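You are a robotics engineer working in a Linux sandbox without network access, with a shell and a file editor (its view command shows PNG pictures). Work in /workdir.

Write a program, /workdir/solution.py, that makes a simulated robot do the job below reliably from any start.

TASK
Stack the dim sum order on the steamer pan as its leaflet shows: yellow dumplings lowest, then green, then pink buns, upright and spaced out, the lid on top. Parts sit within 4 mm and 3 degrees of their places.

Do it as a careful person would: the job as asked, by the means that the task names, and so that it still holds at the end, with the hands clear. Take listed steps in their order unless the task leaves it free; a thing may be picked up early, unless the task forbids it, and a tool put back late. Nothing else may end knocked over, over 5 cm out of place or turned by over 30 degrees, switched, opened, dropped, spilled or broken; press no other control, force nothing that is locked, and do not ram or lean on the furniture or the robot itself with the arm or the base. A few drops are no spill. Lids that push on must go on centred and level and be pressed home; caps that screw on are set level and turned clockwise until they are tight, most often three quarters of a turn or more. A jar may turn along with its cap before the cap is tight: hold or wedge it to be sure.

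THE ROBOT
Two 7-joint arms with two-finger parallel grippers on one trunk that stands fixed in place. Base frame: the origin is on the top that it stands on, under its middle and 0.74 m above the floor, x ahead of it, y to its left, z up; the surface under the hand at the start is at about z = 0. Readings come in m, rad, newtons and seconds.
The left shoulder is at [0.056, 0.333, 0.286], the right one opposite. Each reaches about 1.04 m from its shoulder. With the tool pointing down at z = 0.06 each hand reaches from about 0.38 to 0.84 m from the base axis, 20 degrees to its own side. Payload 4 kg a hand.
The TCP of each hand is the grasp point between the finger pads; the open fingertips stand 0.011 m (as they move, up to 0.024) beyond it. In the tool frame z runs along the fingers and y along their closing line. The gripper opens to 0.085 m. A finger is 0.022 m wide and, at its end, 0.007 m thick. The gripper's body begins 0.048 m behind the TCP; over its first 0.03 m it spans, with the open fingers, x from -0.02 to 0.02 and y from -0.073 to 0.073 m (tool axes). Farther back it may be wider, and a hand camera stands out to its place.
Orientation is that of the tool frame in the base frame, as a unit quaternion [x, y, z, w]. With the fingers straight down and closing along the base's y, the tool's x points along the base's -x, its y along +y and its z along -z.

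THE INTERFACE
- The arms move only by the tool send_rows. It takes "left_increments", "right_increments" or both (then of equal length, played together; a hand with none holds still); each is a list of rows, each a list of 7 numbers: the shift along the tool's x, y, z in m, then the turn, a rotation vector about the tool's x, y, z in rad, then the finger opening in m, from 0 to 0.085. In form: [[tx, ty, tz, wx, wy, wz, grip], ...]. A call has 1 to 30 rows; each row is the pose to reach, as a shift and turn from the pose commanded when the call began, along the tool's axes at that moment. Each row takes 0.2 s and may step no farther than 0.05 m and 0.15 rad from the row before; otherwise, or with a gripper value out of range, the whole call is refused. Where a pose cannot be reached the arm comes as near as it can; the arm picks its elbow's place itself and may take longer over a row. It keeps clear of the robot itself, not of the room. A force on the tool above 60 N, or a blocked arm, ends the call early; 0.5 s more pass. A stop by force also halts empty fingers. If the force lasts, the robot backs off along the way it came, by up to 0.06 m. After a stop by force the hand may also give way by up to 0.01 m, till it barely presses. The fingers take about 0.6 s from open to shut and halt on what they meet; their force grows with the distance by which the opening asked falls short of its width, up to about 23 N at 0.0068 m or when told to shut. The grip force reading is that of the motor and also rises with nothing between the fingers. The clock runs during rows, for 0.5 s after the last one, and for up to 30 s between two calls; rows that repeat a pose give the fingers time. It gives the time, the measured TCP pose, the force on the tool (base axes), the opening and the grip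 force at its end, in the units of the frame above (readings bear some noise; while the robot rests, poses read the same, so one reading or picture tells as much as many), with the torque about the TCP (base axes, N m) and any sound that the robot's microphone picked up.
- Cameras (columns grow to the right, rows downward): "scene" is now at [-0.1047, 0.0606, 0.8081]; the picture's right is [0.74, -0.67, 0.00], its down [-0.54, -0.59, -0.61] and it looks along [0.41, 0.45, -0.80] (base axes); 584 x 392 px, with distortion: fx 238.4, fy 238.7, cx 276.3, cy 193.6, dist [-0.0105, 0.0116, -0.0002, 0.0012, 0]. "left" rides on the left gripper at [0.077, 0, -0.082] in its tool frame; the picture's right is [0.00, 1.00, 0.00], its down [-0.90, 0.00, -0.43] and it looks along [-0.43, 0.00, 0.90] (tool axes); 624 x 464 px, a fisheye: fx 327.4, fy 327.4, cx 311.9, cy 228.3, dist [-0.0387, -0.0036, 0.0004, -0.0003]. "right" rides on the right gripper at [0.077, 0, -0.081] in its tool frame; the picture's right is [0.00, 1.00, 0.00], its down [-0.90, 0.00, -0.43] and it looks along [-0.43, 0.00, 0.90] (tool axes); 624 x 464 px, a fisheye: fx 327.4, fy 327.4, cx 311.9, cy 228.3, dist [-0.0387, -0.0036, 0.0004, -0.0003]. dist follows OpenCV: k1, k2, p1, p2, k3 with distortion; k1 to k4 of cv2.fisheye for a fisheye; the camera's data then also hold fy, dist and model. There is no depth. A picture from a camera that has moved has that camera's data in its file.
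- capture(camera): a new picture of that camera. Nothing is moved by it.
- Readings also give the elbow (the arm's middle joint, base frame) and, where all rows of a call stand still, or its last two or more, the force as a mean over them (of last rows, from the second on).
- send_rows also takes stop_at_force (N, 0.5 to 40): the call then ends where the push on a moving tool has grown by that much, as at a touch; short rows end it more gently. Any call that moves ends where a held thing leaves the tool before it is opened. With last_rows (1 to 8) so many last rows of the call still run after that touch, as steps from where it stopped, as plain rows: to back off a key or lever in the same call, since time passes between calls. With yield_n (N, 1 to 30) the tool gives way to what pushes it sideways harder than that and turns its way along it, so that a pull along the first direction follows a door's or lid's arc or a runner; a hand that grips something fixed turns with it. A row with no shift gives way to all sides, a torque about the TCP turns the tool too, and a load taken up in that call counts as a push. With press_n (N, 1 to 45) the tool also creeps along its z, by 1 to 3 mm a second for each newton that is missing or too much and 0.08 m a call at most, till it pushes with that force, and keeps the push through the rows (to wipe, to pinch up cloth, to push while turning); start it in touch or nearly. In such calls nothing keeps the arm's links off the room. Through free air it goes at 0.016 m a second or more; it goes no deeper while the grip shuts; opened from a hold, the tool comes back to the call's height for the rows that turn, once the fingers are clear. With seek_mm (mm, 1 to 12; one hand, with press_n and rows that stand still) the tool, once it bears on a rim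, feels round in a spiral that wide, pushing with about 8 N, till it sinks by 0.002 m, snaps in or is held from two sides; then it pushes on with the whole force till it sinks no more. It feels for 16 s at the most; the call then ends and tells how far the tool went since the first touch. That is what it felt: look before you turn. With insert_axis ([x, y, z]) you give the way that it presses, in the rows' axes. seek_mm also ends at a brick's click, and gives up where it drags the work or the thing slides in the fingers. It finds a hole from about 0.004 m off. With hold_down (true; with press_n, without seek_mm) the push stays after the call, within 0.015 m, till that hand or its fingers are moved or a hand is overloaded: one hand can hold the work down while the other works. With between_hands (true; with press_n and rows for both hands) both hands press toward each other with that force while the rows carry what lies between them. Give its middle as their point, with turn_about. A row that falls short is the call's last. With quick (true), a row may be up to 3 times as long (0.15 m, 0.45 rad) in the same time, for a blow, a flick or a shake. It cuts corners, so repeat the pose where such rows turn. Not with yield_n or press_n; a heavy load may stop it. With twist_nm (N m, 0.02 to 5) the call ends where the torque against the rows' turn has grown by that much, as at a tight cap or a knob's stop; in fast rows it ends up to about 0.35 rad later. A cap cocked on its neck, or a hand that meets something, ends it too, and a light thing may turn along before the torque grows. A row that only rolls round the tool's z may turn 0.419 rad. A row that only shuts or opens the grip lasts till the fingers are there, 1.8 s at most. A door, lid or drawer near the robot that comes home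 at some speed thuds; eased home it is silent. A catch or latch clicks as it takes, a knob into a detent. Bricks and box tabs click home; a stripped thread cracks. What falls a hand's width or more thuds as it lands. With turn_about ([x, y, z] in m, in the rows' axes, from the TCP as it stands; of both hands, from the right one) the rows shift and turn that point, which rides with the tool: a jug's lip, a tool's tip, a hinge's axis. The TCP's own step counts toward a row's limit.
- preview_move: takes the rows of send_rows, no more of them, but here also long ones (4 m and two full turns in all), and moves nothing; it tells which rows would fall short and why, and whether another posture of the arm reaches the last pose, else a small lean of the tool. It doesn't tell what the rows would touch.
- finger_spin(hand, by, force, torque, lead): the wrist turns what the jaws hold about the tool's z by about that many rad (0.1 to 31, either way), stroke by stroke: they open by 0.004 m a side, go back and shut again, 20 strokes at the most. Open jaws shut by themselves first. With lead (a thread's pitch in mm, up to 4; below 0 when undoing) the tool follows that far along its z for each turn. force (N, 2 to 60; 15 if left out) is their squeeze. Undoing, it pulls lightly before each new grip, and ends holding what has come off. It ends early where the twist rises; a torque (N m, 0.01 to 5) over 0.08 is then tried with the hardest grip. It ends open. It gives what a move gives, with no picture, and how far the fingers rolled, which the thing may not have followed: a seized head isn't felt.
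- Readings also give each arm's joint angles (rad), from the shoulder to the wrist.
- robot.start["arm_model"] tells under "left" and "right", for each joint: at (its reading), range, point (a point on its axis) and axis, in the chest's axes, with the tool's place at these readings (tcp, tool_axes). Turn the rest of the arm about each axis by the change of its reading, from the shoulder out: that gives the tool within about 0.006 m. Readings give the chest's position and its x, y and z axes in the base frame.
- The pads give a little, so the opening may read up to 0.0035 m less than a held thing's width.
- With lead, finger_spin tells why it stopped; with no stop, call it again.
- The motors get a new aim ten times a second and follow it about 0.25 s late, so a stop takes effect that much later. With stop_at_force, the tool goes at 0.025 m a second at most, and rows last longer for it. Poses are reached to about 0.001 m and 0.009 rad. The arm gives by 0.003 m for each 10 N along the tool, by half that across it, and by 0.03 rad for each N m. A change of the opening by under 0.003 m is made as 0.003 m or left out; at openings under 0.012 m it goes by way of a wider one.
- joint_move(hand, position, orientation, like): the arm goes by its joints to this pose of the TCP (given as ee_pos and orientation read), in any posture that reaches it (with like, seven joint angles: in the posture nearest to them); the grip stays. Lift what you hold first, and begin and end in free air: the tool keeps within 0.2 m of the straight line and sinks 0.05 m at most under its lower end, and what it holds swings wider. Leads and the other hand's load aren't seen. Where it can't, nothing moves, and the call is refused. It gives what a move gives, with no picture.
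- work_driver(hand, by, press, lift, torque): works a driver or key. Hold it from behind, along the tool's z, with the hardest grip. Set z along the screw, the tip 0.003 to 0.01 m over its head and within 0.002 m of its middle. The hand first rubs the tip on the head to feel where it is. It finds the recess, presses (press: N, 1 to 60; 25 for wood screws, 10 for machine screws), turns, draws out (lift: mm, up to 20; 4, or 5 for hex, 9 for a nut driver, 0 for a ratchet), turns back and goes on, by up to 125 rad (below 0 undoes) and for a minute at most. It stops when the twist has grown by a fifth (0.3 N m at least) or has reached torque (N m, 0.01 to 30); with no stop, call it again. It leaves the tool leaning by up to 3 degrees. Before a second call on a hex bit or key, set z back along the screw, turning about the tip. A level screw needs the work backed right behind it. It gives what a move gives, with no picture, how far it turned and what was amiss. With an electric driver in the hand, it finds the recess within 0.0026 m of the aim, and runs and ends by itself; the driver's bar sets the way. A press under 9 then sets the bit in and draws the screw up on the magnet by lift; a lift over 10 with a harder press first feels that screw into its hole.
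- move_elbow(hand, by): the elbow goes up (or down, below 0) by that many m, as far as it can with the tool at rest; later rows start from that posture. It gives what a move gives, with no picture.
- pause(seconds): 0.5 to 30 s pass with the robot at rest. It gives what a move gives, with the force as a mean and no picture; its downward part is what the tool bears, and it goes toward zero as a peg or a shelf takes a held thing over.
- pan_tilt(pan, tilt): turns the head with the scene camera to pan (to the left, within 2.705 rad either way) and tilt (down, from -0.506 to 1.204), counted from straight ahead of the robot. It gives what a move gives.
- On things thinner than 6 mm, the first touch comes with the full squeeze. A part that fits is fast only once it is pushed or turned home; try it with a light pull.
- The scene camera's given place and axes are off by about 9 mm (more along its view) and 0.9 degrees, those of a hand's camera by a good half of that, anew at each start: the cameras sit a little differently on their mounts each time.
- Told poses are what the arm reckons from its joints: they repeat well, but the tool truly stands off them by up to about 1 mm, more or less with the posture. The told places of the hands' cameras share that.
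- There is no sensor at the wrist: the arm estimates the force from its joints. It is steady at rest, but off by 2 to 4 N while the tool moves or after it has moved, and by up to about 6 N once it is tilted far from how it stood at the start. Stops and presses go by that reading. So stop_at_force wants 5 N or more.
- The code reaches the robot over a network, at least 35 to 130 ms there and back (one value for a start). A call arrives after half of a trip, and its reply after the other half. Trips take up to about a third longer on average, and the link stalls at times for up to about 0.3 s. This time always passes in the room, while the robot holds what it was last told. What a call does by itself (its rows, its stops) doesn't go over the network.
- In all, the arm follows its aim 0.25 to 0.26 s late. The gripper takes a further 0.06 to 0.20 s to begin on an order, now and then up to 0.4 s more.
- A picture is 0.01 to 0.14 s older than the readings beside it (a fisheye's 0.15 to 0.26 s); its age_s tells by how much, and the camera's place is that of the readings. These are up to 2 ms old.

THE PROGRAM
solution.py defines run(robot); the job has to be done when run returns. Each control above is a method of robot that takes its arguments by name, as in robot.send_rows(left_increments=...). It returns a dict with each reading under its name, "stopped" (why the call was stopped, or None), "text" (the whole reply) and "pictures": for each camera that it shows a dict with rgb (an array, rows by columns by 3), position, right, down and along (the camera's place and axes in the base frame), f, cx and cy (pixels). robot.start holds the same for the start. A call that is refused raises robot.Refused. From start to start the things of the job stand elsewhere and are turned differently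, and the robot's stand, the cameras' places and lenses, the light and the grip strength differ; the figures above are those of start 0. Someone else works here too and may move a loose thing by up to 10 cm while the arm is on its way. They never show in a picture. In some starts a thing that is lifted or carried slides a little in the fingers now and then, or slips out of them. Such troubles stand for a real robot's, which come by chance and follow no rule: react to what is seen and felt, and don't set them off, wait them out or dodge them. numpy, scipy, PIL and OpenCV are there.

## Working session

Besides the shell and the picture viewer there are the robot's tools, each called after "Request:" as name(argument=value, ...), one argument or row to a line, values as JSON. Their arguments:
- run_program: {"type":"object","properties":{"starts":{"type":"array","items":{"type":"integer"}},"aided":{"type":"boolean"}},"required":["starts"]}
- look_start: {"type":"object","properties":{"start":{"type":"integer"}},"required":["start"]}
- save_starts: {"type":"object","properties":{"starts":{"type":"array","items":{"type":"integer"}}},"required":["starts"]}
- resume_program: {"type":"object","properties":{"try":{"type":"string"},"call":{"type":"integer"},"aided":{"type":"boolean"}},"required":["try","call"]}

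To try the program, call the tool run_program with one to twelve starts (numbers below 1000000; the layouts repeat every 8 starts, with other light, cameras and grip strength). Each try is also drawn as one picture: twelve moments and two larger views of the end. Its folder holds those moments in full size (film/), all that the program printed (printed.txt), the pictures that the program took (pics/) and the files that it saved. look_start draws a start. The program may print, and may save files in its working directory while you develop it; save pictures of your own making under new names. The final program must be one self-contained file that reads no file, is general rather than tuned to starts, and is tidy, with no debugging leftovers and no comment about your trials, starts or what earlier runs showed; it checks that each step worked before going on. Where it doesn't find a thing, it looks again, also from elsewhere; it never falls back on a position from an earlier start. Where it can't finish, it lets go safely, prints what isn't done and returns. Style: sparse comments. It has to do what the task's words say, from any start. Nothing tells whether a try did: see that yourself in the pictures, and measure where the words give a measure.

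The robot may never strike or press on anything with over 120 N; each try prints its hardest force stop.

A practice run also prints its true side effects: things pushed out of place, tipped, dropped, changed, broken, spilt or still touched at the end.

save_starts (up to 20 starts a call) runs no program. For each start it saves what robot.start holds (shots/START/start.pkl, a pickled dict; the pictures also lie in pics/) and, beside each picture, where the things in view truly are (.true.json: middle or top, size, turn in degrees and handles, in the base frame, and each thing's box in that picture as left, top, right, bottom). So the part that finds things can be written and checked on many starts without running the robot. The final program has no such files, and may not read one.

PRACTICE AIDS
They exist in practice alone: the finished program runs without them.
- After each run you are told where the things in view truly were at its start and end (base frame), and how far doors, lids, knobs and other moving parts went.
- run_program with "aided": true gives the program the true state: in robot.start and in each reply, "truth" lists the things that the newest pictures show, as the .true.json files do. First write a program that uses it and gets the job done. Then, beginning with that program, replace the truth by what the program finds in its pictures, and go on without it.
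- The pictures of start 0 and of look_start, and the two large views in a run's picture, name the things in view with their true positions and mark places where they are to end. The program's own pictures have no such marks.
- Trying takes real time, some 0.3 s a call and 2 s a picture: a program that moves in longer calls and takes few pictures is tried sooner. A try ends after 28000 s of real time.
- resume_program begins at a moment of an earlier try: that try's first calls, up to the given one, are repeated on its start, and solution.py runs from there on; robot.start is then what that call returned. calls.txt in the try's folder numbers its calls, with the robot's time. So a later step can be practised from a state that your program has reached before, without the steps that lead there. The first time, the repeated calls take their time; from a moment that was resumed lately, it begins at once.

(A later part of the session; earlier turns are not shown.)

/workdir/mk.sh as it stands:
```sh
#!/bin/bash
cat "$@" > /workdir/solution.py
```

View /workdir/v/a.png

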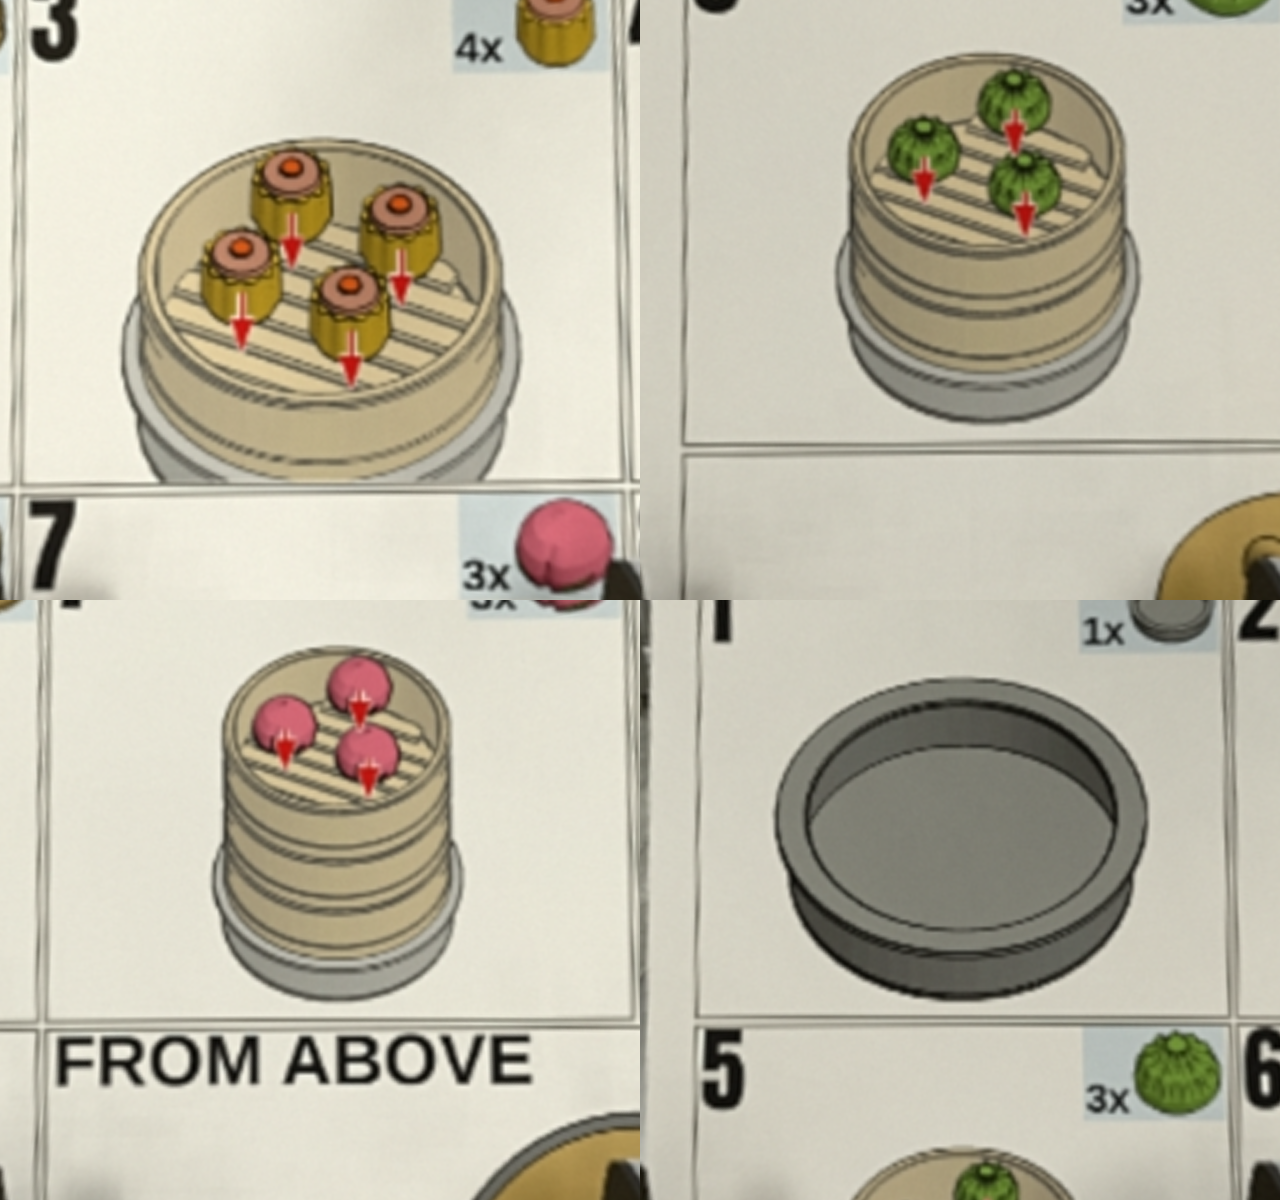

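View /workdir/v/b.png

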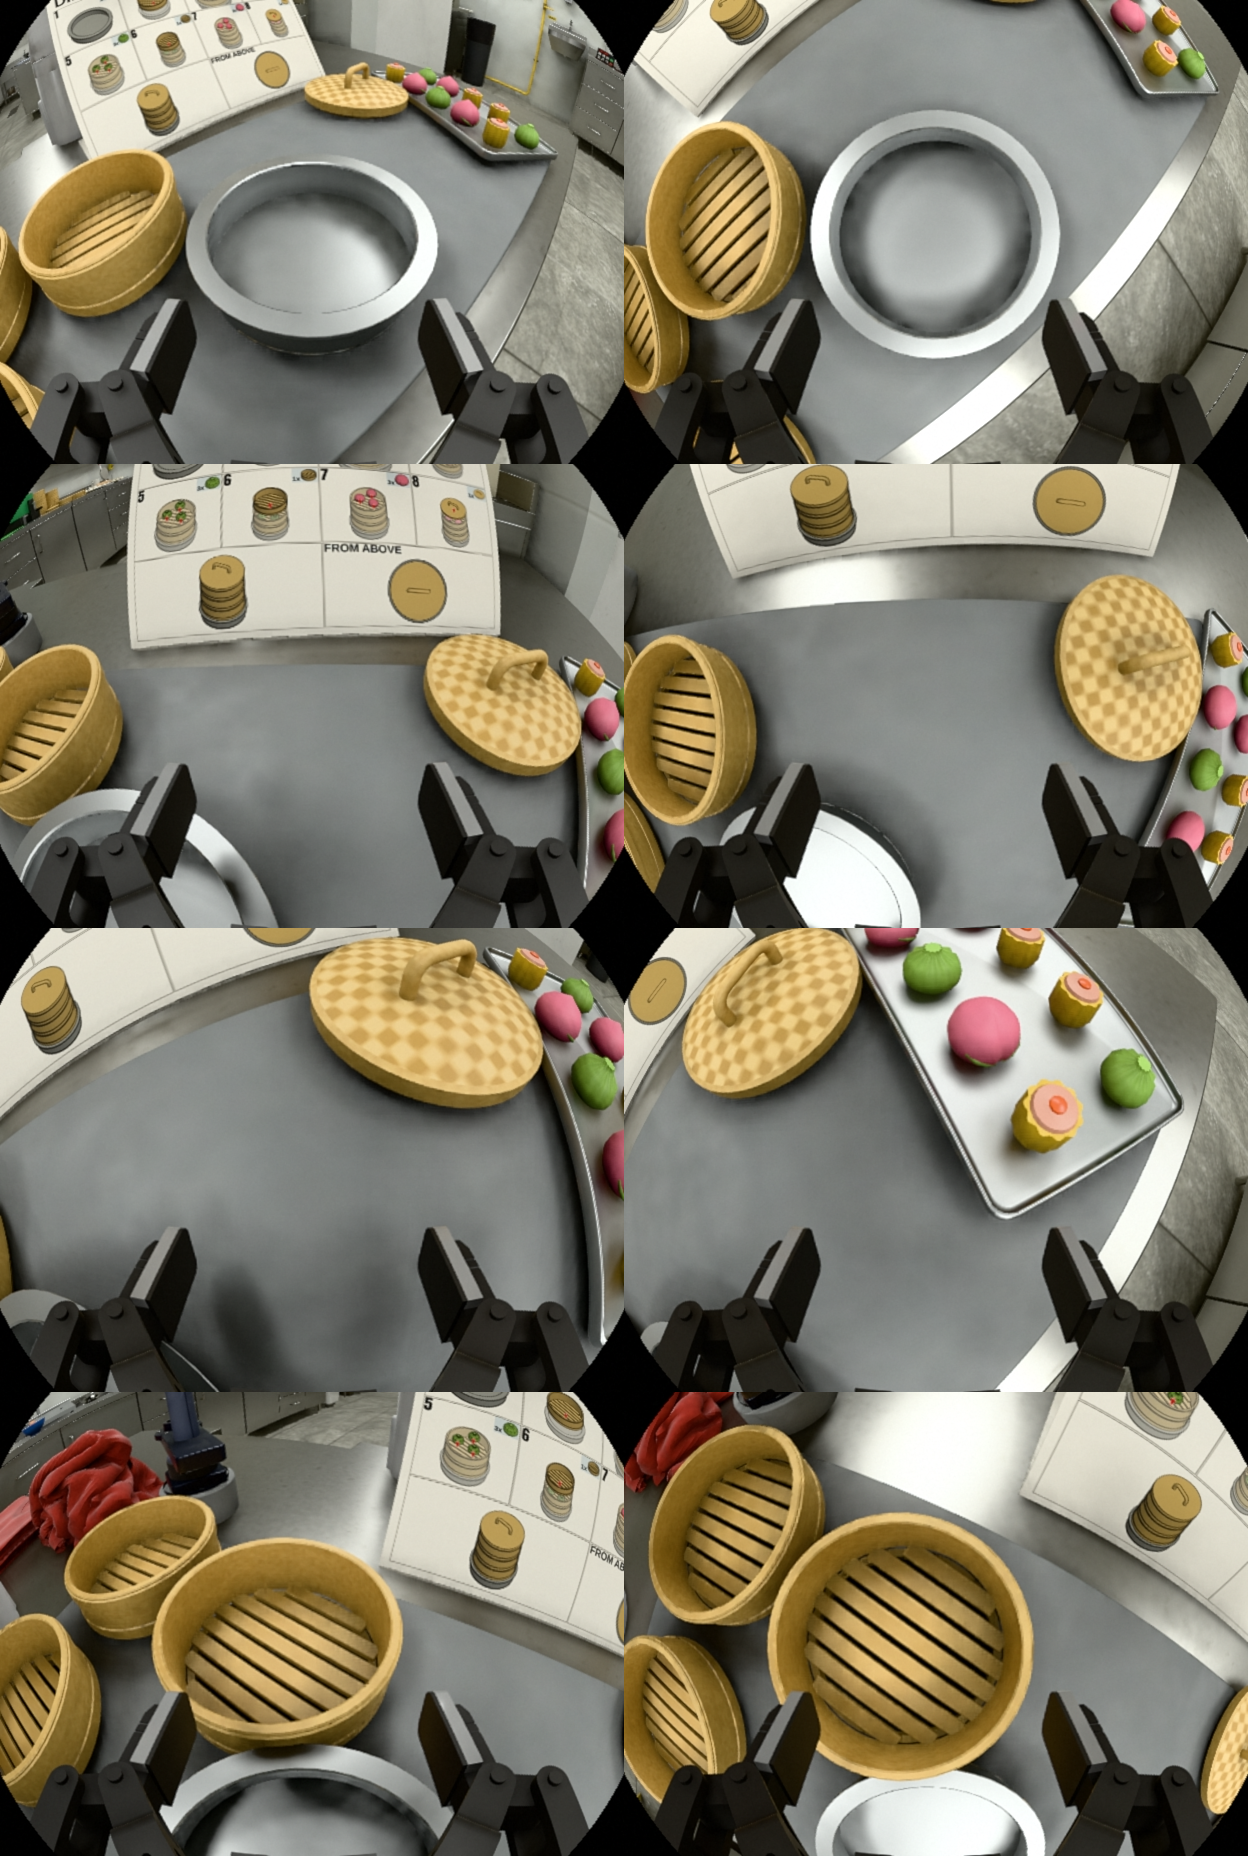

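```bash
cd /workdir; cat > lib1.py <<'E'
import numpy as np, cv2, pickle, json
from scipy.spatial.transform import Rotation as Rot
def wrap(a): return (a+np.pi)%(2*np.pi)-np.pi
def pose(yaw,tilt=0.):
    c,s=np.cos(yaw),np.sin(yaw)
    return np.array([[c,s,0],[s,-c,0],[0,0,-1.]])@Rot.from_rotvec([0,tilt,0]).as_matrix()
class Arm:
    def __init__(s,robot,hand):
        s.r=robot;s.h=hand;s.last=robot.start;s.grip=min(.085,s.last[hand+'_opening'])
        m=robot.start.get('arm_model'); s.sh=np.array([.06,.33 if hand=='left' else -.33]); s.sync()
    def __getitem__(s,k): return s.last[s.h+'_'+k]
    def meas(s): return np.array(s['ee_pos']),Rot.from_quat(s['orientation']).as_matrix()
    def sync(s):
        s.p,s.R=s.meas(); s.yaw=np.arctan2(s.R[0,1],-s.R[1,1]); s.tilt=np.arctan2(s.R[:,2]@[np.cos(s.yaw),np.sin(s.yaw),0],-s.R[2,2])
    def head(s,p): return np.arctan2(p[1]-s.sh[1],p[0]-s.sh[0])
    def move(s,p=None,yaw=None,tilt=None,grip=None,v=0.035,w=0.13,hold=0,**kw):
        p=s.p if p is None else np.array(p,float)
        tilt=s.tilt if tilt is None else tilt
        if yaw is None: yaw=s.yaw
        else:
            q7=s['joint angles'][6]; dh=wrap(s.head(p)-s.head(s.p))
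            d=wrap(yaw-s.yaw)
            d=min([d,d-2*np.pi,d+2*np.pi],key=lambda d:abs(q7-(d-dh)))
            yaw=s.yaw+d
        if grip is not None: s.grip=grip
        p0,y0,t0=s.p.copy(),s.yaw,s.tilt
        n=int(max(1,np.ceil(np.linalg.norm(p-p0)/v),np.ceil(np.hypot(yaw-y0,tilt-t0)/w)))
        P=[(p0+(p-p0)*i/n,y0+(yaw-y0)*i/n,t0+(tilt-t0)*i/n) for i in range(1,n+1)]
        P+=[P[-1]]*hold
        while P:
            Q,P=P[:22],P[22:]
            rows=[[*map(float,s.R.T@(a-s.p)),*map(float,Rot.from_matrix(s.R.T@pose(b,c)).as_rotvec()),float(s.grip)] for a,b,c in Q]
            s.last=s.r.send_rows(**{s.h+'_increments':rows},**kw)
            s.p,s.yaw,s.tilt=Q[-1]; s.R=pose(s.yaw,s.tilt)
            if s.last['stopped']:
                print('stopped',s.last['stopped']); s.sync(); break
        return s.last
    def info(s,tag=''):
        p,R=s.meas()
        print(tag,'t',s.last['time_s'],'p',np.round(p,4),'err',np.round((p-s.p)*1e3,1),'rot',np.round(Rot.from_matrix(R@s.R.T).as_rotvec()*1e3,1),'F',s['contact_force'],'op',s['opening'],'gf',s['grip_force'],'q',np.round(s['joint angles'],2))
def things(r,name):
    return [t for t in r.get('truth',[]) if name in t['name']]
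E
cat > e3.py <<'E'
def run(robot):
    L=Arm(robot,'left'); Rr=Arm(robot,'right')
    Rr.move([Rr.p[0],Rr.p[1],0.35]); r=Rr.move([0.5,-0.33,0.35]); Rr.info('R')
    print(r['text']); print(r.keys(), r['pictures'].keys())
    L.last=r
    by=np.radians(80); ex=np.array([np.cos(by),np.sin(by),0]); ey=np.array([-ex[1],ex[0],0])
    def shot(tag):
        r=robot.capture(camera='left'); L.info(tag); return r
    def view(t,h,yaw,tilt=0.):
        R=pose(yaw,tilt); ax=R@np.array([-.43,0,.9]); ax=R@np.array([-.25,0,.97])
        eye=np.array(t)-ax*h/-ax[2]
        L.move(eye-R@np.array([.077,0,-.082]),yaw,tilt,hold=2); return shot('view')
    tray=[0.56,0.74,0.03]
    for yaw,h in [(0.7,.25),(0.7,.17),(2.2,.2),(-0.9,.2),(-1.9,0.25)]:
        view(tray,h,yaw)
    view([0.5,0.47,0.05],.36,-0.2)
    view([0.466,0.581,0.05],.2,0.2)
    pan=np.array([0.537,0.471,0])+ex*0+ey*(-0.06)
    r=view(pan+[0,0,.05],.2,0.2); print(things(r,'pan'))
    pan=np.array(things(r,'pan')[0]['centre']) if things(r,'pan') else pan
    view(pan,.22,1.8)
    b=np.array([0.432,0.379,0.04])
    view(b,.2,0.); view(b,.2,1.57)
    # basket by its rim
    yaw=by+np.pi/2-np.pi
    R=pose(yaw); g=b+R[:,1]*0.0705
    L.move([g[0],g[1],0.12],yaw,grip=0.03,hold=2); shot('over')
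    L.move([g[0],g[1],0.068],hold=2,v=0.02); shot('down')
    L.move(grip=0.0,hold=3); shot('shut')
    L.move([g[0],g[1],0.16],v=0.02,hold=2); r=shot('lift'); print(things(r,'basket'))
    g2=pan+R[:,1]*0.0705
    L.move([g2[0],g2[1],0.16],hold=2); r=shot('carry'); print(things(r,'basket'))
    L.move([g2[0],g2[1],0.115],hold=2); r=shot('low'); print(things(r,'basket'))
    L.move([g2[0],g2[1],0.09],v=0.002,stop_at_force=6); r=shot('touch'); print(things(r,'basket'),things(r,'pan'))
    L.move(grip=0.025,hold=3); r=shot('open'); print(things(r,'basket'))
    L.move(L.p+[0,0,0.08],grip=0.025); L.move(grip=0.085); r=view(pan+[0,0,.06],.2,0.2); print(things(r,'basket'),things(r,'pan'))
E
./mk.sh lib1.py e3.py
```

```text
(no output)
```

Request:
run_program(
  starts=[3],
  aided=true,
)

```text
start 3: the program ran to its end; ended at 66 s after 45 calls; force stops 0; side effects: none; picture: runs/005_start3/film.png
truly, at the start (base frame, m): dim sum basket middle [0.574, 0.185, 0.04], turned 80.0 degrees; pork dumpling middle [0.702, 0.686, 0.03], turned 80.0 degrees; pork dumpling middle [0.655, 0.77, 0.03], turned 130.0 degrees; pork dumpling middle [0.594, 0.781, 0.03], turned 180.0 degrees; pork dumpling middle [0.458, 0.731, 0.03], turned -130.0 degrees; dim sum basket middle [0.401, 0.207, 0.04], turned 80.0 degrees; chive dumpling middle [0.716, 0.759, 0.032], turned 80.0 degrees; chive dumpling middle [0.58, 0.709, 0.032], turned 130.0 degrees; chive dumpling middle [0.472, 0.803, 0.032], turned 180.0 degrees; dim sum basket middle [0.432, 0.379, 0.04], turned 80.0 degrees; peach bun middle [0.641, 0.697, 0.034], turned 80.0 degrees; peach bun middle [0.519, 0.72, 0.034], turned 130.0 degrees; peach bun middle [0.533, 0.792, 0.034], turned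 180.0 degrees; dim sum lid middle [0.466, 0.581, 0.042], turned 80.0 degrees; dim sum leaflet middle [0.248, 0.59, 0.133], turned 79.0 degrees; dim sum board middle [0.537, 0.471, 0.006], turned 80.0 degrees
truly, at the end (base frame, m): dim sum basket middle [0.574, 0.185, 0.04], turned 80.0 degrees; pork dumpling middle [0.702, 0.686, 0.03], turned 80.0 degrees; pork dumpling middle [0.655, 0.77, 0.03], turned 130.0 degrees; pork dumpling middle [0.594, 0.781, 0.03], turned 180.0 degrees; pork dumpling middle [0.458, 0.731, 0.03], turned -130.0 degrees; dim sum basket middle [0.401, 0.207, 0.04], turned 80.0 degrees; chive dumpling middle [0.716, 0.759, 0.032], turned 80.0 degrees; chive dumpling middle [0.58, 0.709, 0.032], turned 130.0 degrees; chive dumpling middle [0.472, 0.803, 0.032], turned 180.0 degrees; dim sum basket middle [0.596, 0.461, 0.073], turned 80.0 degrees; peach bun middle [0.641, 0.697, 0.034], turned 80.0 degrees; peach bun middle [0.519, 0.72, 0.034], turned 130.0 degrees; peach bun middle [0.533, 0.792, 0.034], turned 180.0 degrees; dim sum lid middle [0.466, 0.581, 0.042], turned 80.0 degrees; steamer pan middle [0.596, 0.461, 0.032], turned 80.0 degrees; dim sum board middle [0.537, 0.471, 0.006], turned 80.0 degrees
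 'centre': [0.401, 0.207, 0.04], 'size': [0.148, 0.148, 0.056], 'yaw': 80.0, 'tilt': 0, 'foot_top_z': [0.012, 0.068]}, {'name': 'dim sum basket', 'centre': [0.596, 0.461, 0.087], 'size': [0.148, 0.148, 0.056], 'yaw': 80.0, 'tilt': 0, 'foot_top_z': [0.058, 0.115]}]
stopped stopped in row 11 (left hand): the force on the tool changed by as much as was asked; the commanded pose now lies on the row's line, as far along as the tool got
touch t 59.6 p [0.5837 0.3916 0.1012] err [0. 0. 0.] rot [0. 0. 0.] F [1.9, -0.8, 1.5] op 0.0069 gf 42.8 q [-0.16  0.72 -0.07  1.5   0.06  0.92  0.25]
[{'name': 'dim sum basket', 'centre': [0.574, 0.185, 0.04], 'size': [0.148, 0.148, 0.056], 'yaw': 80.0, 'tilt': 0, 'foot_top_z': [0.012, 0.068]}, {'name': 'dim sum basket', 'centre': [0.401, 0.207, 0.04], 'size': [0.148, 0.148, 0.056], 'yaw': 80.0, 'tilt': 0, 'foot_top_z': [0.012, 0.068]}, {'name': 'dim sum basket', 'centre': [0.596, 0.461, 0.073], 'size': [0.148, 0.148, 0.056], 'yaw': 80.0, 'tilt': 0, 'foot_top_z': [0.045, 0.101]}] [{'name': 'steamer pan', 'centre': [0.596, 0.461, 0.032], 'size': [0.164, 0.164, 0.04], 'yaw': 80.0, 'tilt': 0, 'foot_top_z': [0.012, 0.052]}]
open t 61.3 p [0.5837 0.3916 0.1011] err [ 0.   0.  -0.1] rot [0. 0. 0.] F [2.0, -0.8, 0.9] op 0.0248 gf 0.1 q [-0.16  0.72 -0.07  1.5   0.06  0.92  0.25]
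[{'name': 'dim sum basket', 'centre': [0.574, 0.185, 0.04], 'size': [0.148, 0.148, 0.056], 'yaw': 80.0, 'tilt': 0, 'foot_top_z': [0.012, 0.068]}, {'name': 'dim sum basket', 'centre': [0.401, 0.207, 0.04], 'size': [0.148, 0.148, 0.056], 'yaw': 80.0, 'tilt': 0, 'foot_top_z': [0.012, 0.068]}, {'name': 'dim sum basket', 'centre': [0.596, 0.461, 0.073], 'size': [0.148, 0.148, 0.056], 'yaw': 80.0, 'tilt': 0, 'foot_top_z': [0.045, 0.101]}]
view t 65.5 p [0.5716 0.4555 0.2101] err [ 0.5 -0.4  0.1] rot [ 2.4 -3.8  0.3] F [0.8, -0.5, -0.6] op 0.0853 gf 0.2 q [-0.23  0.59  0.03  1.36 -0.01  1.19  0.05]
[{'name': 'dim sum basket', 'centre': [0.574, 0.185, 0.04], 'size': [0.148, 0.148, 0.056], 'yaw': 80.0, 'tilt': 0, 'foot_top_z': [0.012, 0.068]}, {'name': 'dim sum basket', 'centre': [0.401, 0.207, 0.04], 'size': [0.148, 0.148, 0.056], 'yaw': 80.0, 'tilt': 0, 'foot_top_z': [0.012, 0.068]}, {'name': 'dim sum basket', 'centre': [0.596, 0.461, 0.073], 'size': [0.148, 0.148, 0.056], 'yaw': 80.0, 'tilt': 0, 'foot_top_z': [0.045, 0.101]}] [{'name': 'steamer pan', 'centre': [0.596, 0.461, 0.032], 'size': [0.164, 0.164, 0.04], 'yaw': 80.0, 'tilt': 0, 'foot_top_z': [0.012, 0.052]}]
```

```bash
cd /workdir; grep -v "^\[{" runs/005_start3/printed.txt | cut -c1-260; python3 - <<'E'
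import glob,cv2,numpy as np
fs=sorted(glob.glob('runs/005_start3/pics/*_left.png'))[1:]
print(len(fs),[f[-12:-9] for f in fs])
ims=[cv2.resize(cv2.imread(f),None,fx=.66,fy=.66,interpolation=cv2.INTER_AREA) for f in fs]
while len(ims)%4: ims.append(ims[0]*0)
cv2.imwrite('v/b.png',np.vstack([np.hstack(ims[i:i+4]) for i in range(0,len(ims),4)]))
E
```

```text
R t 3.9 p [ 0.5002 -0.3301  0.3502] err [ 0.2 -0.1  0.2] rot [ 4. -0.  0.] F [0.2, 0.8, -0.5] op 0.0853 gf 0.1 q [-0.21  0.32 -0.3   1.34  0.09  1.49  3.06]
time_s: 3.9
left_ee_pos: [0.4505, 0.4902, 0.3079]
left_orientation: [0.0, 1.0, 0.0, 0.0]
left_contact_force: [0.0, -0.1, 0.0]
left_ft_torque: [0.01, 0.01, 0.01]
left_opening: 0.0853
left_grip_force: 0.1
left_joint angles: [0.124, 0.316, 0.71, 1.543, -0.209, 1.36, -2.534]
left_elbow: [0.194, 0.32, 0.685]
right_ee_pos: [0.5002, -0.3301, 0.3502]
right_orientation: [0.0, 1.0, 0.002, 0.0]
right_contact_force: [0.2, 0.8, -0.5]
right_ft_torque: [-0.21, 0.06, 0.07]
right_opening: 0.0853
right_grip_force: 0.1
right_joint angles: [-0.206, 0.325, -0.295, 1.344, 0.091, 1.487, 3.061]
right_elbow: [0.1879, -0.363, 0.6849]
right joints allow a turn about the tool's z of: [6.283, 0.0]
chest position: [0.0001, -0.0, 0.286]
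chest axes: [[1.0, 0.0, 0.0], [0.0, 1.0, 0.0], [0.0, 0.0, 1.0]]
head pan, tilt: [0.552, 0.801]
dict_keys(['stopped', 'text', 'time_s', 'left_ee_pos', 'left_orientation', 'left_contact_force', 'left_ft_torque', 'left_opening', 'left_grip_force', 'left_joint angles', 'left_elbow', 'right_ee_pos', 'right_orientation', 'right_contact_force', 'right_ft_torqu
view t 8.7 p [0.5503 0.7316 0.1978] err [-0.1 -0.3 -0.2] rot [-0.7  1.9  2.3] F [1.0, -0.5, 0.8] op 0.0853 gf 0.1 q [-0.64  0.88  0.14  0.85 -0.11  1.43  0.04]
view t 10.4 p [0.5347 0.7186 0.1185] err [ 0.1 -0.   0.5] rot [-0.7  1.9  4.2] F [0.4, -0.1, 1.1] op 0.0853 gf 0.1 q [-0.63  0.88  0.13  1.1  -0.11  1.17  0.05]
view t 14.1 p [0.5748 0.7194 0.1484] err [-0.2 -0.   0.4] rot [-0.9 -1.8 -2.7] F [0.0, 1.0, -0.8] op 0.0853 gf 0.1 q [-0.48  0.96  0.46  0.89 -0.38  1.36 -1.36]
view t 20.6 p [0.5444 0.7599 0.1483] err [ 0.2 -0.   0.3] rot [ 0.1 -4.5  2.2] F [1.5, 1.2, 0.9] op 0.0853 gf 0.1 q [-0.79  0.96 -0.18  0.86  0.14  1.33  1.55]
view t 23.3 p [0.5637 0.7518 0.1977] err [-0.4 -0.1 -0.3] rot [-3.3 -2.3  1. ] F [0.3, -1.1, -2.0] op 0.0853 gf 0.0 q [-0.8   0.98 -0.36  0.68  0.3   1.52  2.48]
view t 27.2 p [0.5154 0.4664 0.3275] err [-0.1 -0.5 -0.5] rot [ 3.8 -2.4 -0.3] F [-1.1, 0.8, 0.2] op 0.0853 gf 0.1 q [-0.34  0.4  -0.08  1.29  0.03  1.45  0.47]
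view t 29.5 p [0.4409 0.5759 0.1684] err [-0.2 -0.   0.4] rot [ 2.4 -3.8 -1.7] F [1.3, -1.1, -0.3] op 0.0853 gf 0.1 q [-0.54  0.48  0.05  1.7  -0.03  0.96  0.4 ]
view t 31.9 p [0.5712 0.4554 0.1683] err [ 0.1 -0.1  0.3] rot [ 4.2 -1.6 -1.7] F [-0.3, 0.6, -1.1] op 0.0853 gf 0.0 q [-0.22  0.63  0.04  1.43 -0.02  1.08  0.06]
view t 35.6 p [0.6006 0.4408 0.17  ] err [-0.  -0.4  0. ] rot [ 0.6 -5.6  1.8] F [1.4, 0.9, -0.3] op 0.0853 gf 0.0 q [ 0.04  0.7   0.44  1.34 -0.3   1.16 -1.37]
view t 39.5 p [0.4068 0.379  0.1576] err [ 0.3  0.  -0.4] rot [ 0. -4.  4.] F [1.5, 0.7, 0.3] op 0.0853 gf 0.0 q [-0.14  0.3   0.    2.05 -0.    0.79  0.14]
view t 43.2 p [0.4321 0.3531 0.158 ] err [ 0.1 -0.4 -0. ] rot [ 2.8 -5.7 -2. ] F [-0.1, 0.2, 0.4] op 0.0853 gf 0.1 q [ 0.2   0.35  0.35  1.99 -0.16  0.83 -1.34]
over t 47.2 p [0.4199 0.3095 0.1202] err [ 0.1 -0.1  0.2] rot [ 2.  -0.2 -1.7] F [1.5, 0.3, 2.0] op 0.0295 gf 0.1 q [-0.03  0.4  -0.11  2.06  0.07  0.68  0.05]
down t 48.9 p [0.4198 0.3093 0.0682] err [ 0.  -0.3  0.2] rot [ 1.8 -2.2  0.3] F [2.0, 0.6, 1.6] op 0.0295 gf 0.1 q [-0.01  0.52 -0.09  2.12  0.09  0.51  0.03]
shut t 50.8 p [0.4198 0.3093 0.0682] err [ 0.  -0.3  0.2] rot [0.  0.  0.3] F [1.9, 0.8, 1.7] op 0.0069 gf 42.9 q [-0.01  0.52 -0.09  2.12  0.09  0.51  0.03]
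lift t 52.9 p [0.4203 0.3093 0.1603] err [ 0.5 -0.3  0.3] rot [-0.2 -2.   0.3] F [1.4, 1.5, -3.4] op 0.0069 gf 42.8 q [-0.04  0.32 -0.12  2.    0.05  0.82  0.07]
carry t 55.2 p [0.5833 0.3914 0.16  ] err [-0.5 -0.2  0. ] rot [0.  0.  0.3] F [-0.2, -0.1, -1.4] op 0.0069 gf 42.9 q [-0.16  0.65 -0.08  1.44  0.05  1.06  0.26]
low t 56.7 p [0.5836 0.3914 0.1147] err [-0.2 -0.2 -0.3] rot [0.  0.  0.3] F [0.3, 0.5, 0.7] op 0.0069 gf 43.0 q [-0.16  0.7  -0.07  1.49  0.06  0.95  0.25]
stopped stopped in row 11 (left hand): the force on the tool changed by as much as was asked; the commanded pose now lies on the row's line, as far along as the tool got
touch t 59.6 p [0.5837 0.3916 0.1012] err [0. 0. 0.] rot [0. 0. 0.] F [1.9, -0.8, 1.5] op 0.0069 gf 42.8 q [-0.16  0.72 -0.07  1.5   0.06  0.92  0.25]
open t 61.3 p [0.5837 0.3916 0.1011] err [ 0.   0.  -0.1] rot [0. 0. 0.] F [2.0, -0.8, 0.9] op 0.0248 gf 0.1 q [-0.16  0.72 -0.07  1.5   0.06  0.92  0.25]
view t 65.5 p [0.5716 0.4555 0.2101] err [ 0.5 -0.4  0.1] rot [ 2.4 -3.8  0.3] F [0.8, -0.5, -0.6] op 0.0853 gf 0.2 q [-0.23  0.59  0.03  1.36 -0.01  1.19  0.05]
20 ['005', '007', '010', '014', '016', '019', '021', '023', '026', '028', '031', '033', '036', '038', '040', '043', '045', '047', '050', '054']
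```

View /workdir/v/b.png

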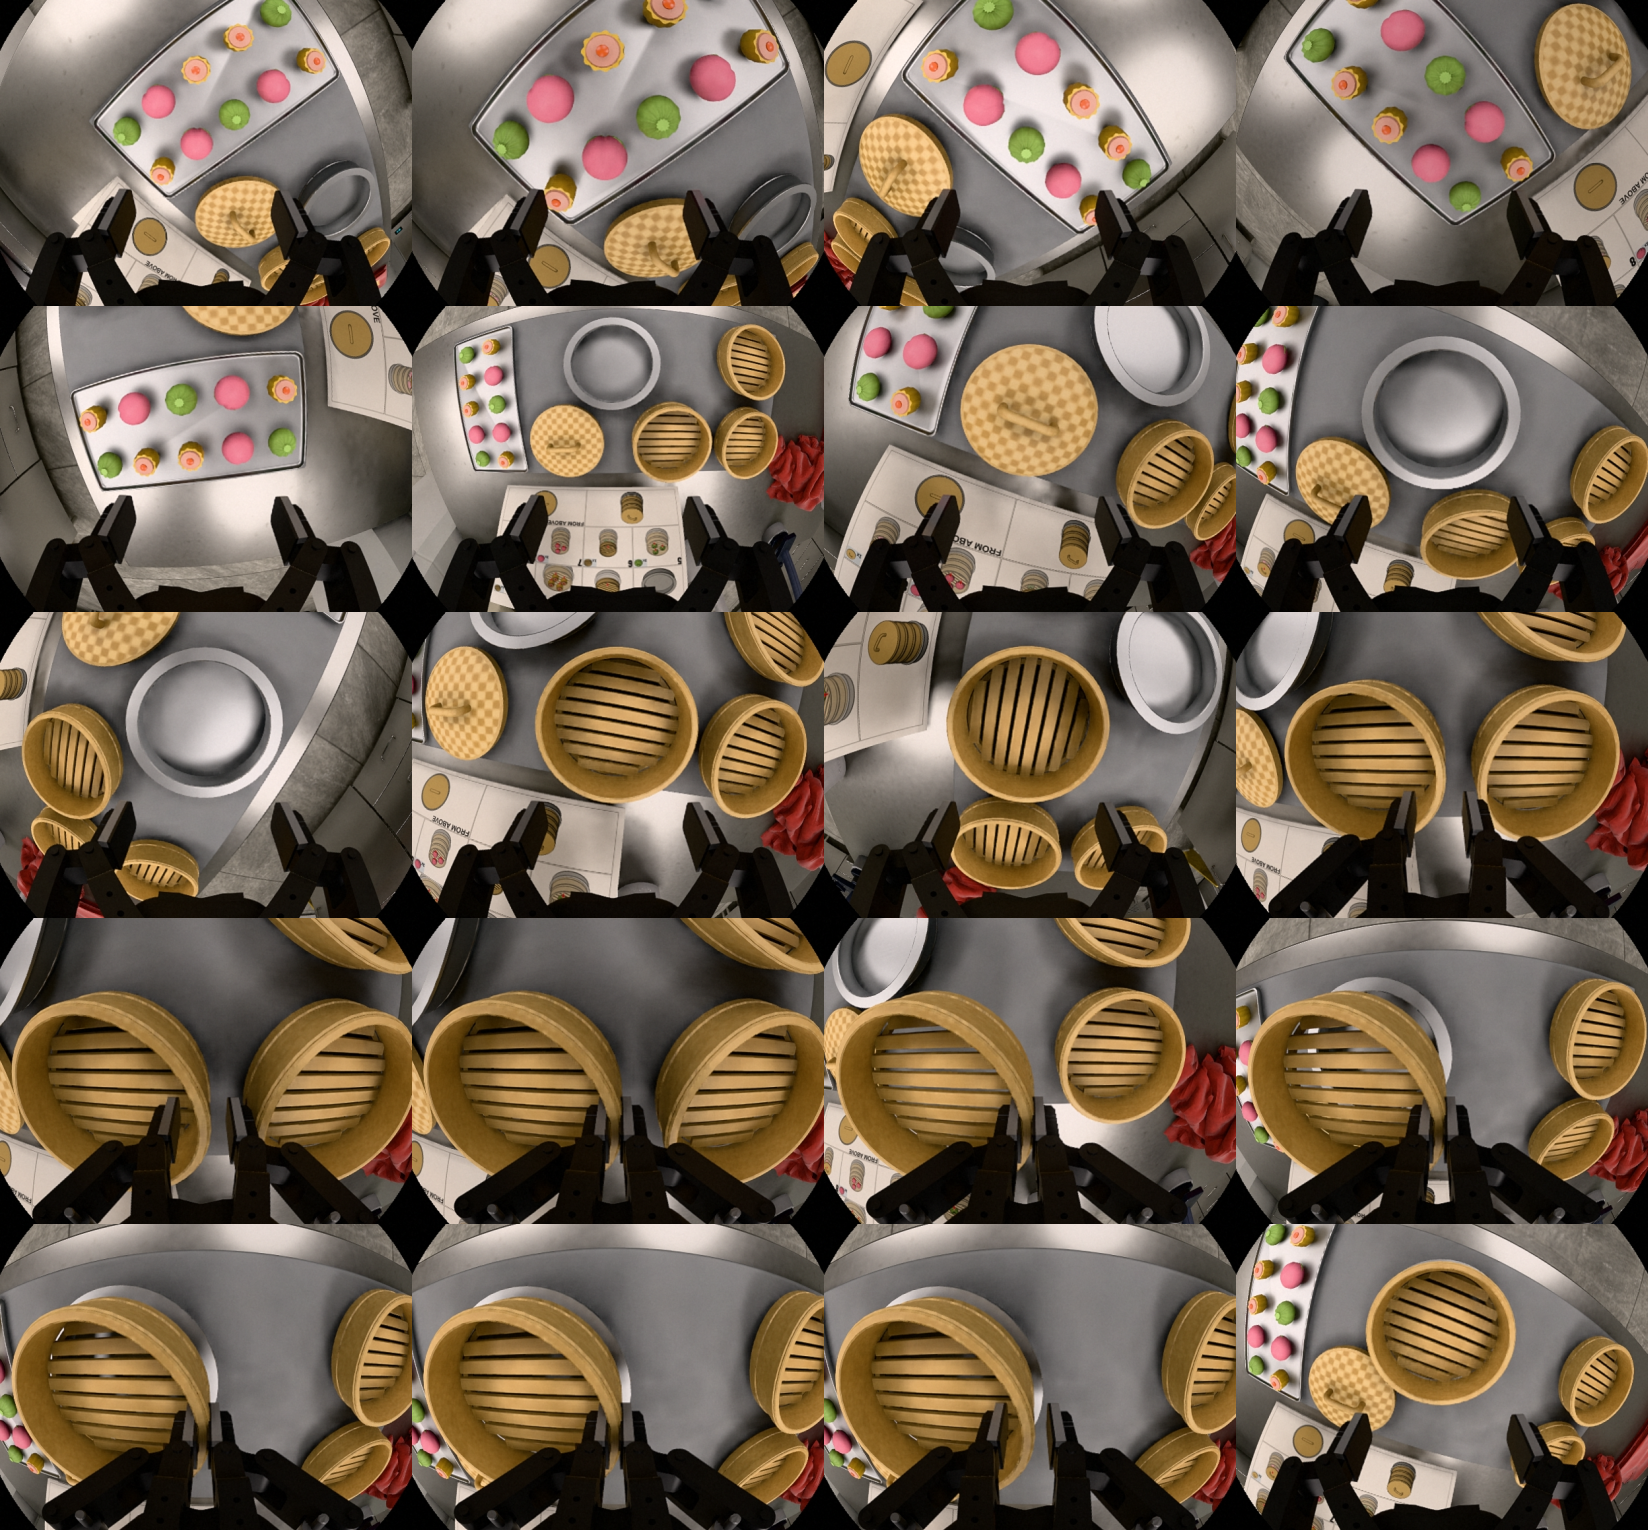

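```bash
cd /workdir; cat > e4.py <<'E'
def run(robot):
    L=Arm(robot,'left')
    def shot(tag):
        r=robot.capture(camera='left'); return r
    def near(r,p):
        ts=[t for t in r['truth'] if 'dumpling' in t['name'] or 'bun' in t['name']]
        t=min(ts,key=lambda t:np.linalg.norm(np.array(t['centre'][:2])-p[:2])); return t['centre'],t['yaw'],t['tilt'],t['size']
    L.move([0.55,0.6,0.2],yaw=0.0)
    for (x,y),D,ds in [((0.458,0.731),.033,[0,1,1.5,2,2.5]),((0.58,0.709),.039,[0,1,1.5,2,2.5]),((0.519,0.72),.043,[0,1,1.5,2,2.5]),((0.594,0.781),.033,[3,4,5]),((0.472,0.803),.039,[3,4,5,7]),((0.533,0.792),.043,[3,4,6,10,43])]:
        L.move([x,y,0.09],grip=D+0.01)
        L.move([x,y,0.0435],v=0.015,hold=1); print('at',x,y,D,L['opening'],L['grip_force'],L['contact_force'])
        for d in ds:
            L.move(grip=D-d*1e-3,hold=3); a=(L['opening'],L['grip_force'])
            L.move([x,y,0.0635],v=0.01,hold=2); r=shot(''); b=(L['opening'],L['grip_force'])
            print(' d',d,'ask',round(D-d*1e-3,4),a,b,near(r,np.array([x,y])))
            L.move([x,y,0.0435],v=0.01,hold=1); L.move(grip=D+0.008,hold=2)
        L.move([x,y,0.09],hold=2); r=shot(''); print(' end',near(r,np.array([x,y])))
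    print([t for t in r['truth'] if 'bun' in t['name']])
E
./mk.sh lib1.py e4.py
```

```text
(no output)
```

Request:
resume_program(
  try="runs/005_start3",
  call=44,
  aided=true,
)

```text
start 3: the program ran to its end; ended at 263 s after 160 calls; force stops 0; side effects: dimsum peach3 broken; picture: runs/006_start3/film.png
truly, at the start (base frame, m): dim sum basket middle [0.574, 0.185, 0.04], turned 80.0 degrees; pork dumpling middle [0.702, 0.686, 0.03], turned 80.0 degrees; pork dumpling middle [0.655, 0.77, 0.03], turned 130.0 degrees; pork dumpling middle [0.594, 0.781, 0.03], turned 180.0 degrees; pork dumpling middle [0.458, 0.731, 0.03], turned -130.0 degrees; dim sum basket middle [0.401, 0.207, 0.04], turned 80.0 degrees; chive dumpling middle [0.716, 0.759, 0.032], turned 80.0 degrees; chive dumpling middle [0.58, 0.709, 0.032], turned 130.0 degrees; chive dumpling middle [0.472, 0.803, 0.032], turned 180.0 degrees; dim sum basket middle [0.432, 0.379, 0.04], turned 80.0 degrees; peach bun middle [0.641, 0.697, 0.034], turned 80.0 degrees; peach bun middle [0.519, 0.72, 0.034], turned 130.0 degrees; peach bun middle [0.533, 0.792, 0.034], turned 180.0 degrees; dim sum lid middle [0.466, 0.581, 0.042], turned 80.0 degrees; dim sum leaflet middle [0.248, 0.59, 0.133], turned 79.0 degrees; dim sum board middle [0.537, 0.471, 0.006], turned 80.0 degrees
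truly, at the end (base frame, m): dim sum basket middle [0.574, 0.185, 0.04], turned 80.0 degrees; pork dumpling middle [0.702, 0.686, 0.03], turned 80.0 degrees; pork dumpling middle [0.655, 0.77, 0.03], turned 130.0 degrees; pork dumpling middle [0.594, 0.781, 0.03], turned -180.0 degrees; pork dumpling middle [0.459, 0.731, 0.03], turned -130.0 degrees; dim sum basket middle [0.401, 0.207, 0.04], turned 80.0 degrees; chive dumpling middle [0.716, 0.759, 0.032], turned 80.0 degrees; chive dumpling middle [0.581, 0.709, 0.032], turned 130.0 degrees; chive dumpling middle [0.472, 0.803, 0.032], turned -180.0 degrees; dim sum basket middle [0.596, 0.461, 0.073], turned 80.0 degrees; peach bun middle [0.641, 0.697, 0.034], turned 80.0 degrees; peach bun middle [0.52, 0.72, 0.034], turned 130.0 degrees; peach bun middle [0.533, 0.792, 0.034], turned -180.0 degrees; dim sum lid middle [0.466, 0.581, 0.042], turned 80.0 degrees; dim sum tray middle [0.587, 0.745, 0.018], turned 80.0 degrees; dim sum board middle [0.537, 0.471, 0.006], turned 80.0 degrees
0.52, 0.72, 0.054], 130.0, 0, [0.043, 0.041, 0.035])
 d 2 ask 0.041 (0.0416, 0.6) (0.0416, 0.5) ([0.52, 0.72, 0.054], 130.0, 0, [0.043, 0.041, 0.035])
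 d 2.5 ask 0.0405 (0.0407, 0.7) (0.0407, 0.4) ([0.52, 0.719, 0.054], 130.0, 0, [0.043, 0.041, 0.035])
 end ([0.52, 0.72, 0.034], 130.0, 0, [0.043, 0.041, 0.035])
at 0.594 0.781 0.033 0.0435 0.1 [1.0, 1.4, 0.3]
 d 3 ask 0.03 (0.0308, 1.1) (0.0308, 1.3) ([0.594, 0.781, 0.05], -180.0, 0, [0.033, 0.031, 0.028])
 d 4 ask 0.029 (0.0293, 0.9) (0.0293, 1.3) ([0.593, 0.781, 0.05], -180.0, 0, [0.033, 0.031, 0.028])
 d 5 ask 0.028 (0.0284, 1.8) (0.0284, 1.7) ([0.593, 0.781, 0.05], -180.0, 0, [0.033, 0.031, 0.028])
 end ([0.594, 0.781, 0.03], -180.0, 0, [0.033, 0.031, 0.028])
at 0.472 0.803 0.039 0.0496 0.0 [0.4, 0.4, 0.0]
 d 3 ask 0.036 (0.0368, 0.7) (0.0368, 0.7) ([0.472, 0.803, 0.051], -180.0, 0, [0.039, 0.037, 0.031])
 d 4 ask 0.035 (0.034, 1.4) (0.034, 1.0) ([0.472, 0.802, 0.051], -180.0, 0, [0.039, 0.037, 0.031])
stopped stopped in row 4 (left hand): the held thing left the tool; the commanded pose is now the measured one
 d 5 ask 0.034 (0.0344, 1.6) (0.0344, 1.1) ([0.472, 0.803, 0.051], -180.0, 0, [0.039, 0.037, 0.031])
 d 7 ask 0.032 (0.0323, 2.4) (0.0323, 3.3) ([0.473, 0.803, 0.051], -180.0, 0, [0.039, 0.037, 0.031])
 end ([0.472, 0.803, 0.032], -180.0, 0, [0.039, 0.037, 0.031])
at 0.533 0.792 0.043 0.0532 0.1 [0.2, -0.3, 0.0]
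 d 3 ask 0.04 (0.0405, 0.0) (0.0405, 0.0) ([0.533, 0.792, 0.053], 180.0, 0, [0.043, 0.041, 0.035])
 d 4 ask 0.039 (0.0377, 1.4) (0.0377, 0.7) ([0.533, 0.792, 0.053], -180.0, 0, [0.043, 0.041, 0.035])
stopped stopped in row 4 (left hand): the held thing left the tool; the commanded pose is now the measured one
 d 6 ask 0.037 (0.0368, 1.7) (0.0368, 2.2) ([0.533, 0.792, 0.053], -180.0, 0, [0.043, 0.041, 0.035])
 d 10 ask 0.033 (0.0336, 5.2) (0.0336, 5.2) ([0.533, 0.792, 0.053], -180.0, 0, [0.043, 0.041, 0.035])
 d 43 ask -0.0 (0.0148, 42.7) (0.0148, 42.7) ([0.533, 0.792, 0.051], -180.0, 0, [0.043, 0.041, 0.035])
 end ([0.533, 0.792, 0.034], -180.0, 0, [0.043, 0.041, 0.035])
[{'name': 'peach bun', 'centre': [0.641, 0.697, 0.034], 'size': [0.043, 0.041, 0.035], 'yaw': 80.0, 'tilt': 0, 'foot_top_z': [0.016, 0.051]}, {'name': 'peach bun', 'centre': [0.52, 0.72, 0.034], 'size': [0.043, 0.041, 0.035], 'yaw': 130.0, 'tilt': 0, 'foot_top_z': [0.016, 0.051]}, {'name': 'peach bun', 'centre': [0.533, 0.792, 0.034], 'size': [0.043, 0.041, 0.035], 'yaw': -180.0, 'tilt': 0, 'foot_top_z': [0.016, 0.051]}]
```

```bash
cd /workdir; head -22 runs/006_start3/printed.txt | cut -c1-200;  python3 - <<'E'
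import glob,cv2,numpy as np
fs=sorted(glob.glob('runs/006_start3/pics/*_left.png'))
print(len(fs),[f[-12:-9] for f in fs])
fs=fs[-32:]
ims=[cv2.imread(fs[i])[130:464,130:500] for i in [0,4,5,10,11,16,17,20,25,29,30,31]]
cv2.imwrite('v/b.png',np.vstack([np.hstack(ims[i:i+4]) for i in range(0,len(ims),4)]))
E
```

```text
at 0.458 0.731 0.033 0.0428 0.0 [1.2, 1.0, 1.3]
 d 0 ask 0.033 (0.0328, 0.0) (0.0328, 0.0) ([0.458, 0.731, 0.03], -130.0, 0, [0.033, 0.031, 0.028])
 d 1 ask 0.032 (0.0321, 0.0) (0.0321, 0.1) ([0.458, 0.73, 0.05], -130.0, 0, [0.033, 0.031, 0.028])
 d 1.5 ask 0.0315 (0.0323, 0.6) (0.0323, 0.6) ([0.458, 0.731, 0.05], -130.0, 0, [0.033, 0.031, 0.028])
 d 2 ask 0.031 (0.0316, 0.5) (0.0316, 0.9) ([0.458, 0.73, 0.05], -130.0, 0, [0.033, 0.031, 0.028])
stopped stopped in row 4 (left hand): the held thing left the tool; the commanded pose is now the measured one
 d 2.5 ask 0.0305 (0.0308, 1.1) (0.0308, 1.4) ([0.459, 0.731, 0.05], -130.0, 0, [0.033, 0.031, 0.028])
 end ([0.459, 0.731, 0.03], -130.0, 0, [0.033, 0.031, 0.028])
at 0.58 0.709 0.039 0.0496 0.0 [0.2, -0.2, 2.4]
 d 0 ask 0.039 (0.0396, 0.1) (0.0396, 0.0) ([0.58, 0.709, 0.032], 130.0, 0, [0.039, 0.037, 0.031])
 d 1 ask 0.038 (0.0388, 0.5) (0.0388, 0.5) ([0.581, 0.709, 0.052], 130.0, 0, [0.039, 0.037, 0.031])
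 d 1.5 ask 0.0375 (0.0379, 0.4) (0.0379, 0.3) ([0.581, 0.709, 0.051], 130.0, 0, [0.039, 0.037, 0.031])
 d 2 ask 0.037 (0.0372, 0.8) (0.0372, 1.3) ([0.581, 0.709, 0.051], 130.0, 0, [0.039, 0.037, 0.031])
stopped stopped in row 4 (left hand): the held thing left the tool; the commanded pose is now the measured one
 d 2.5 ask 0.0365 (0.0379, 0.0) (0.0379, 0.1) ([0.581, 0.709, 0.032], 130.0, 0, [0.039, 0.037, 0.031])
 end ([0.581, 0.709, 0.032], 130.0, 0, [0.039, 0.037, 0.031])
at 0.519 0.72 0.043 0.0532 0.1 [1.8, -1.0, 1.9]
 d 0 ask 0.043 (0.0433, 0.1) (0.0433, 0.1) ([0.519, 0.72, 0.034], 130.0, 0, [0.043, 0.041, 0.035])
 d 1 ask 0.042 (0.042, 0.9) (0.042, 0.4) ([0.52, 0.72, 0.054], 130.0, 0, [0.043, 0.041, 0.035])
 d 1.5 ask 0.0415 (0.0424, 0.0) (0.0424, 0.1) ([0.52, 0.72, 0.054], 130.0, 0, [0.043, 0.041, 0.035])
 d 2 ask 0.041 (0.0416, 0.6) (0.0416, 0.5) ([0.52, 0.72, 0.054], 130.0, 0, [0.043, 0.041, 0.035])
 d 2.5 ask 0.0405 (0.0407, 0.7) (0.0407, 0.4) ([0.52, 0.719, 0.054], 130.0, 0, [0.043, 0.041, 0.035])
33 ['062', '068', '074', '080', '086', '091', '097', '103', '109', '114', '120', '125', '131', '136', '142', '148', '153', '158', '164', '169', '175', '179', '185', '190', '196', '201', '206', '211', '217', '222', '228', '233', '237']
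```

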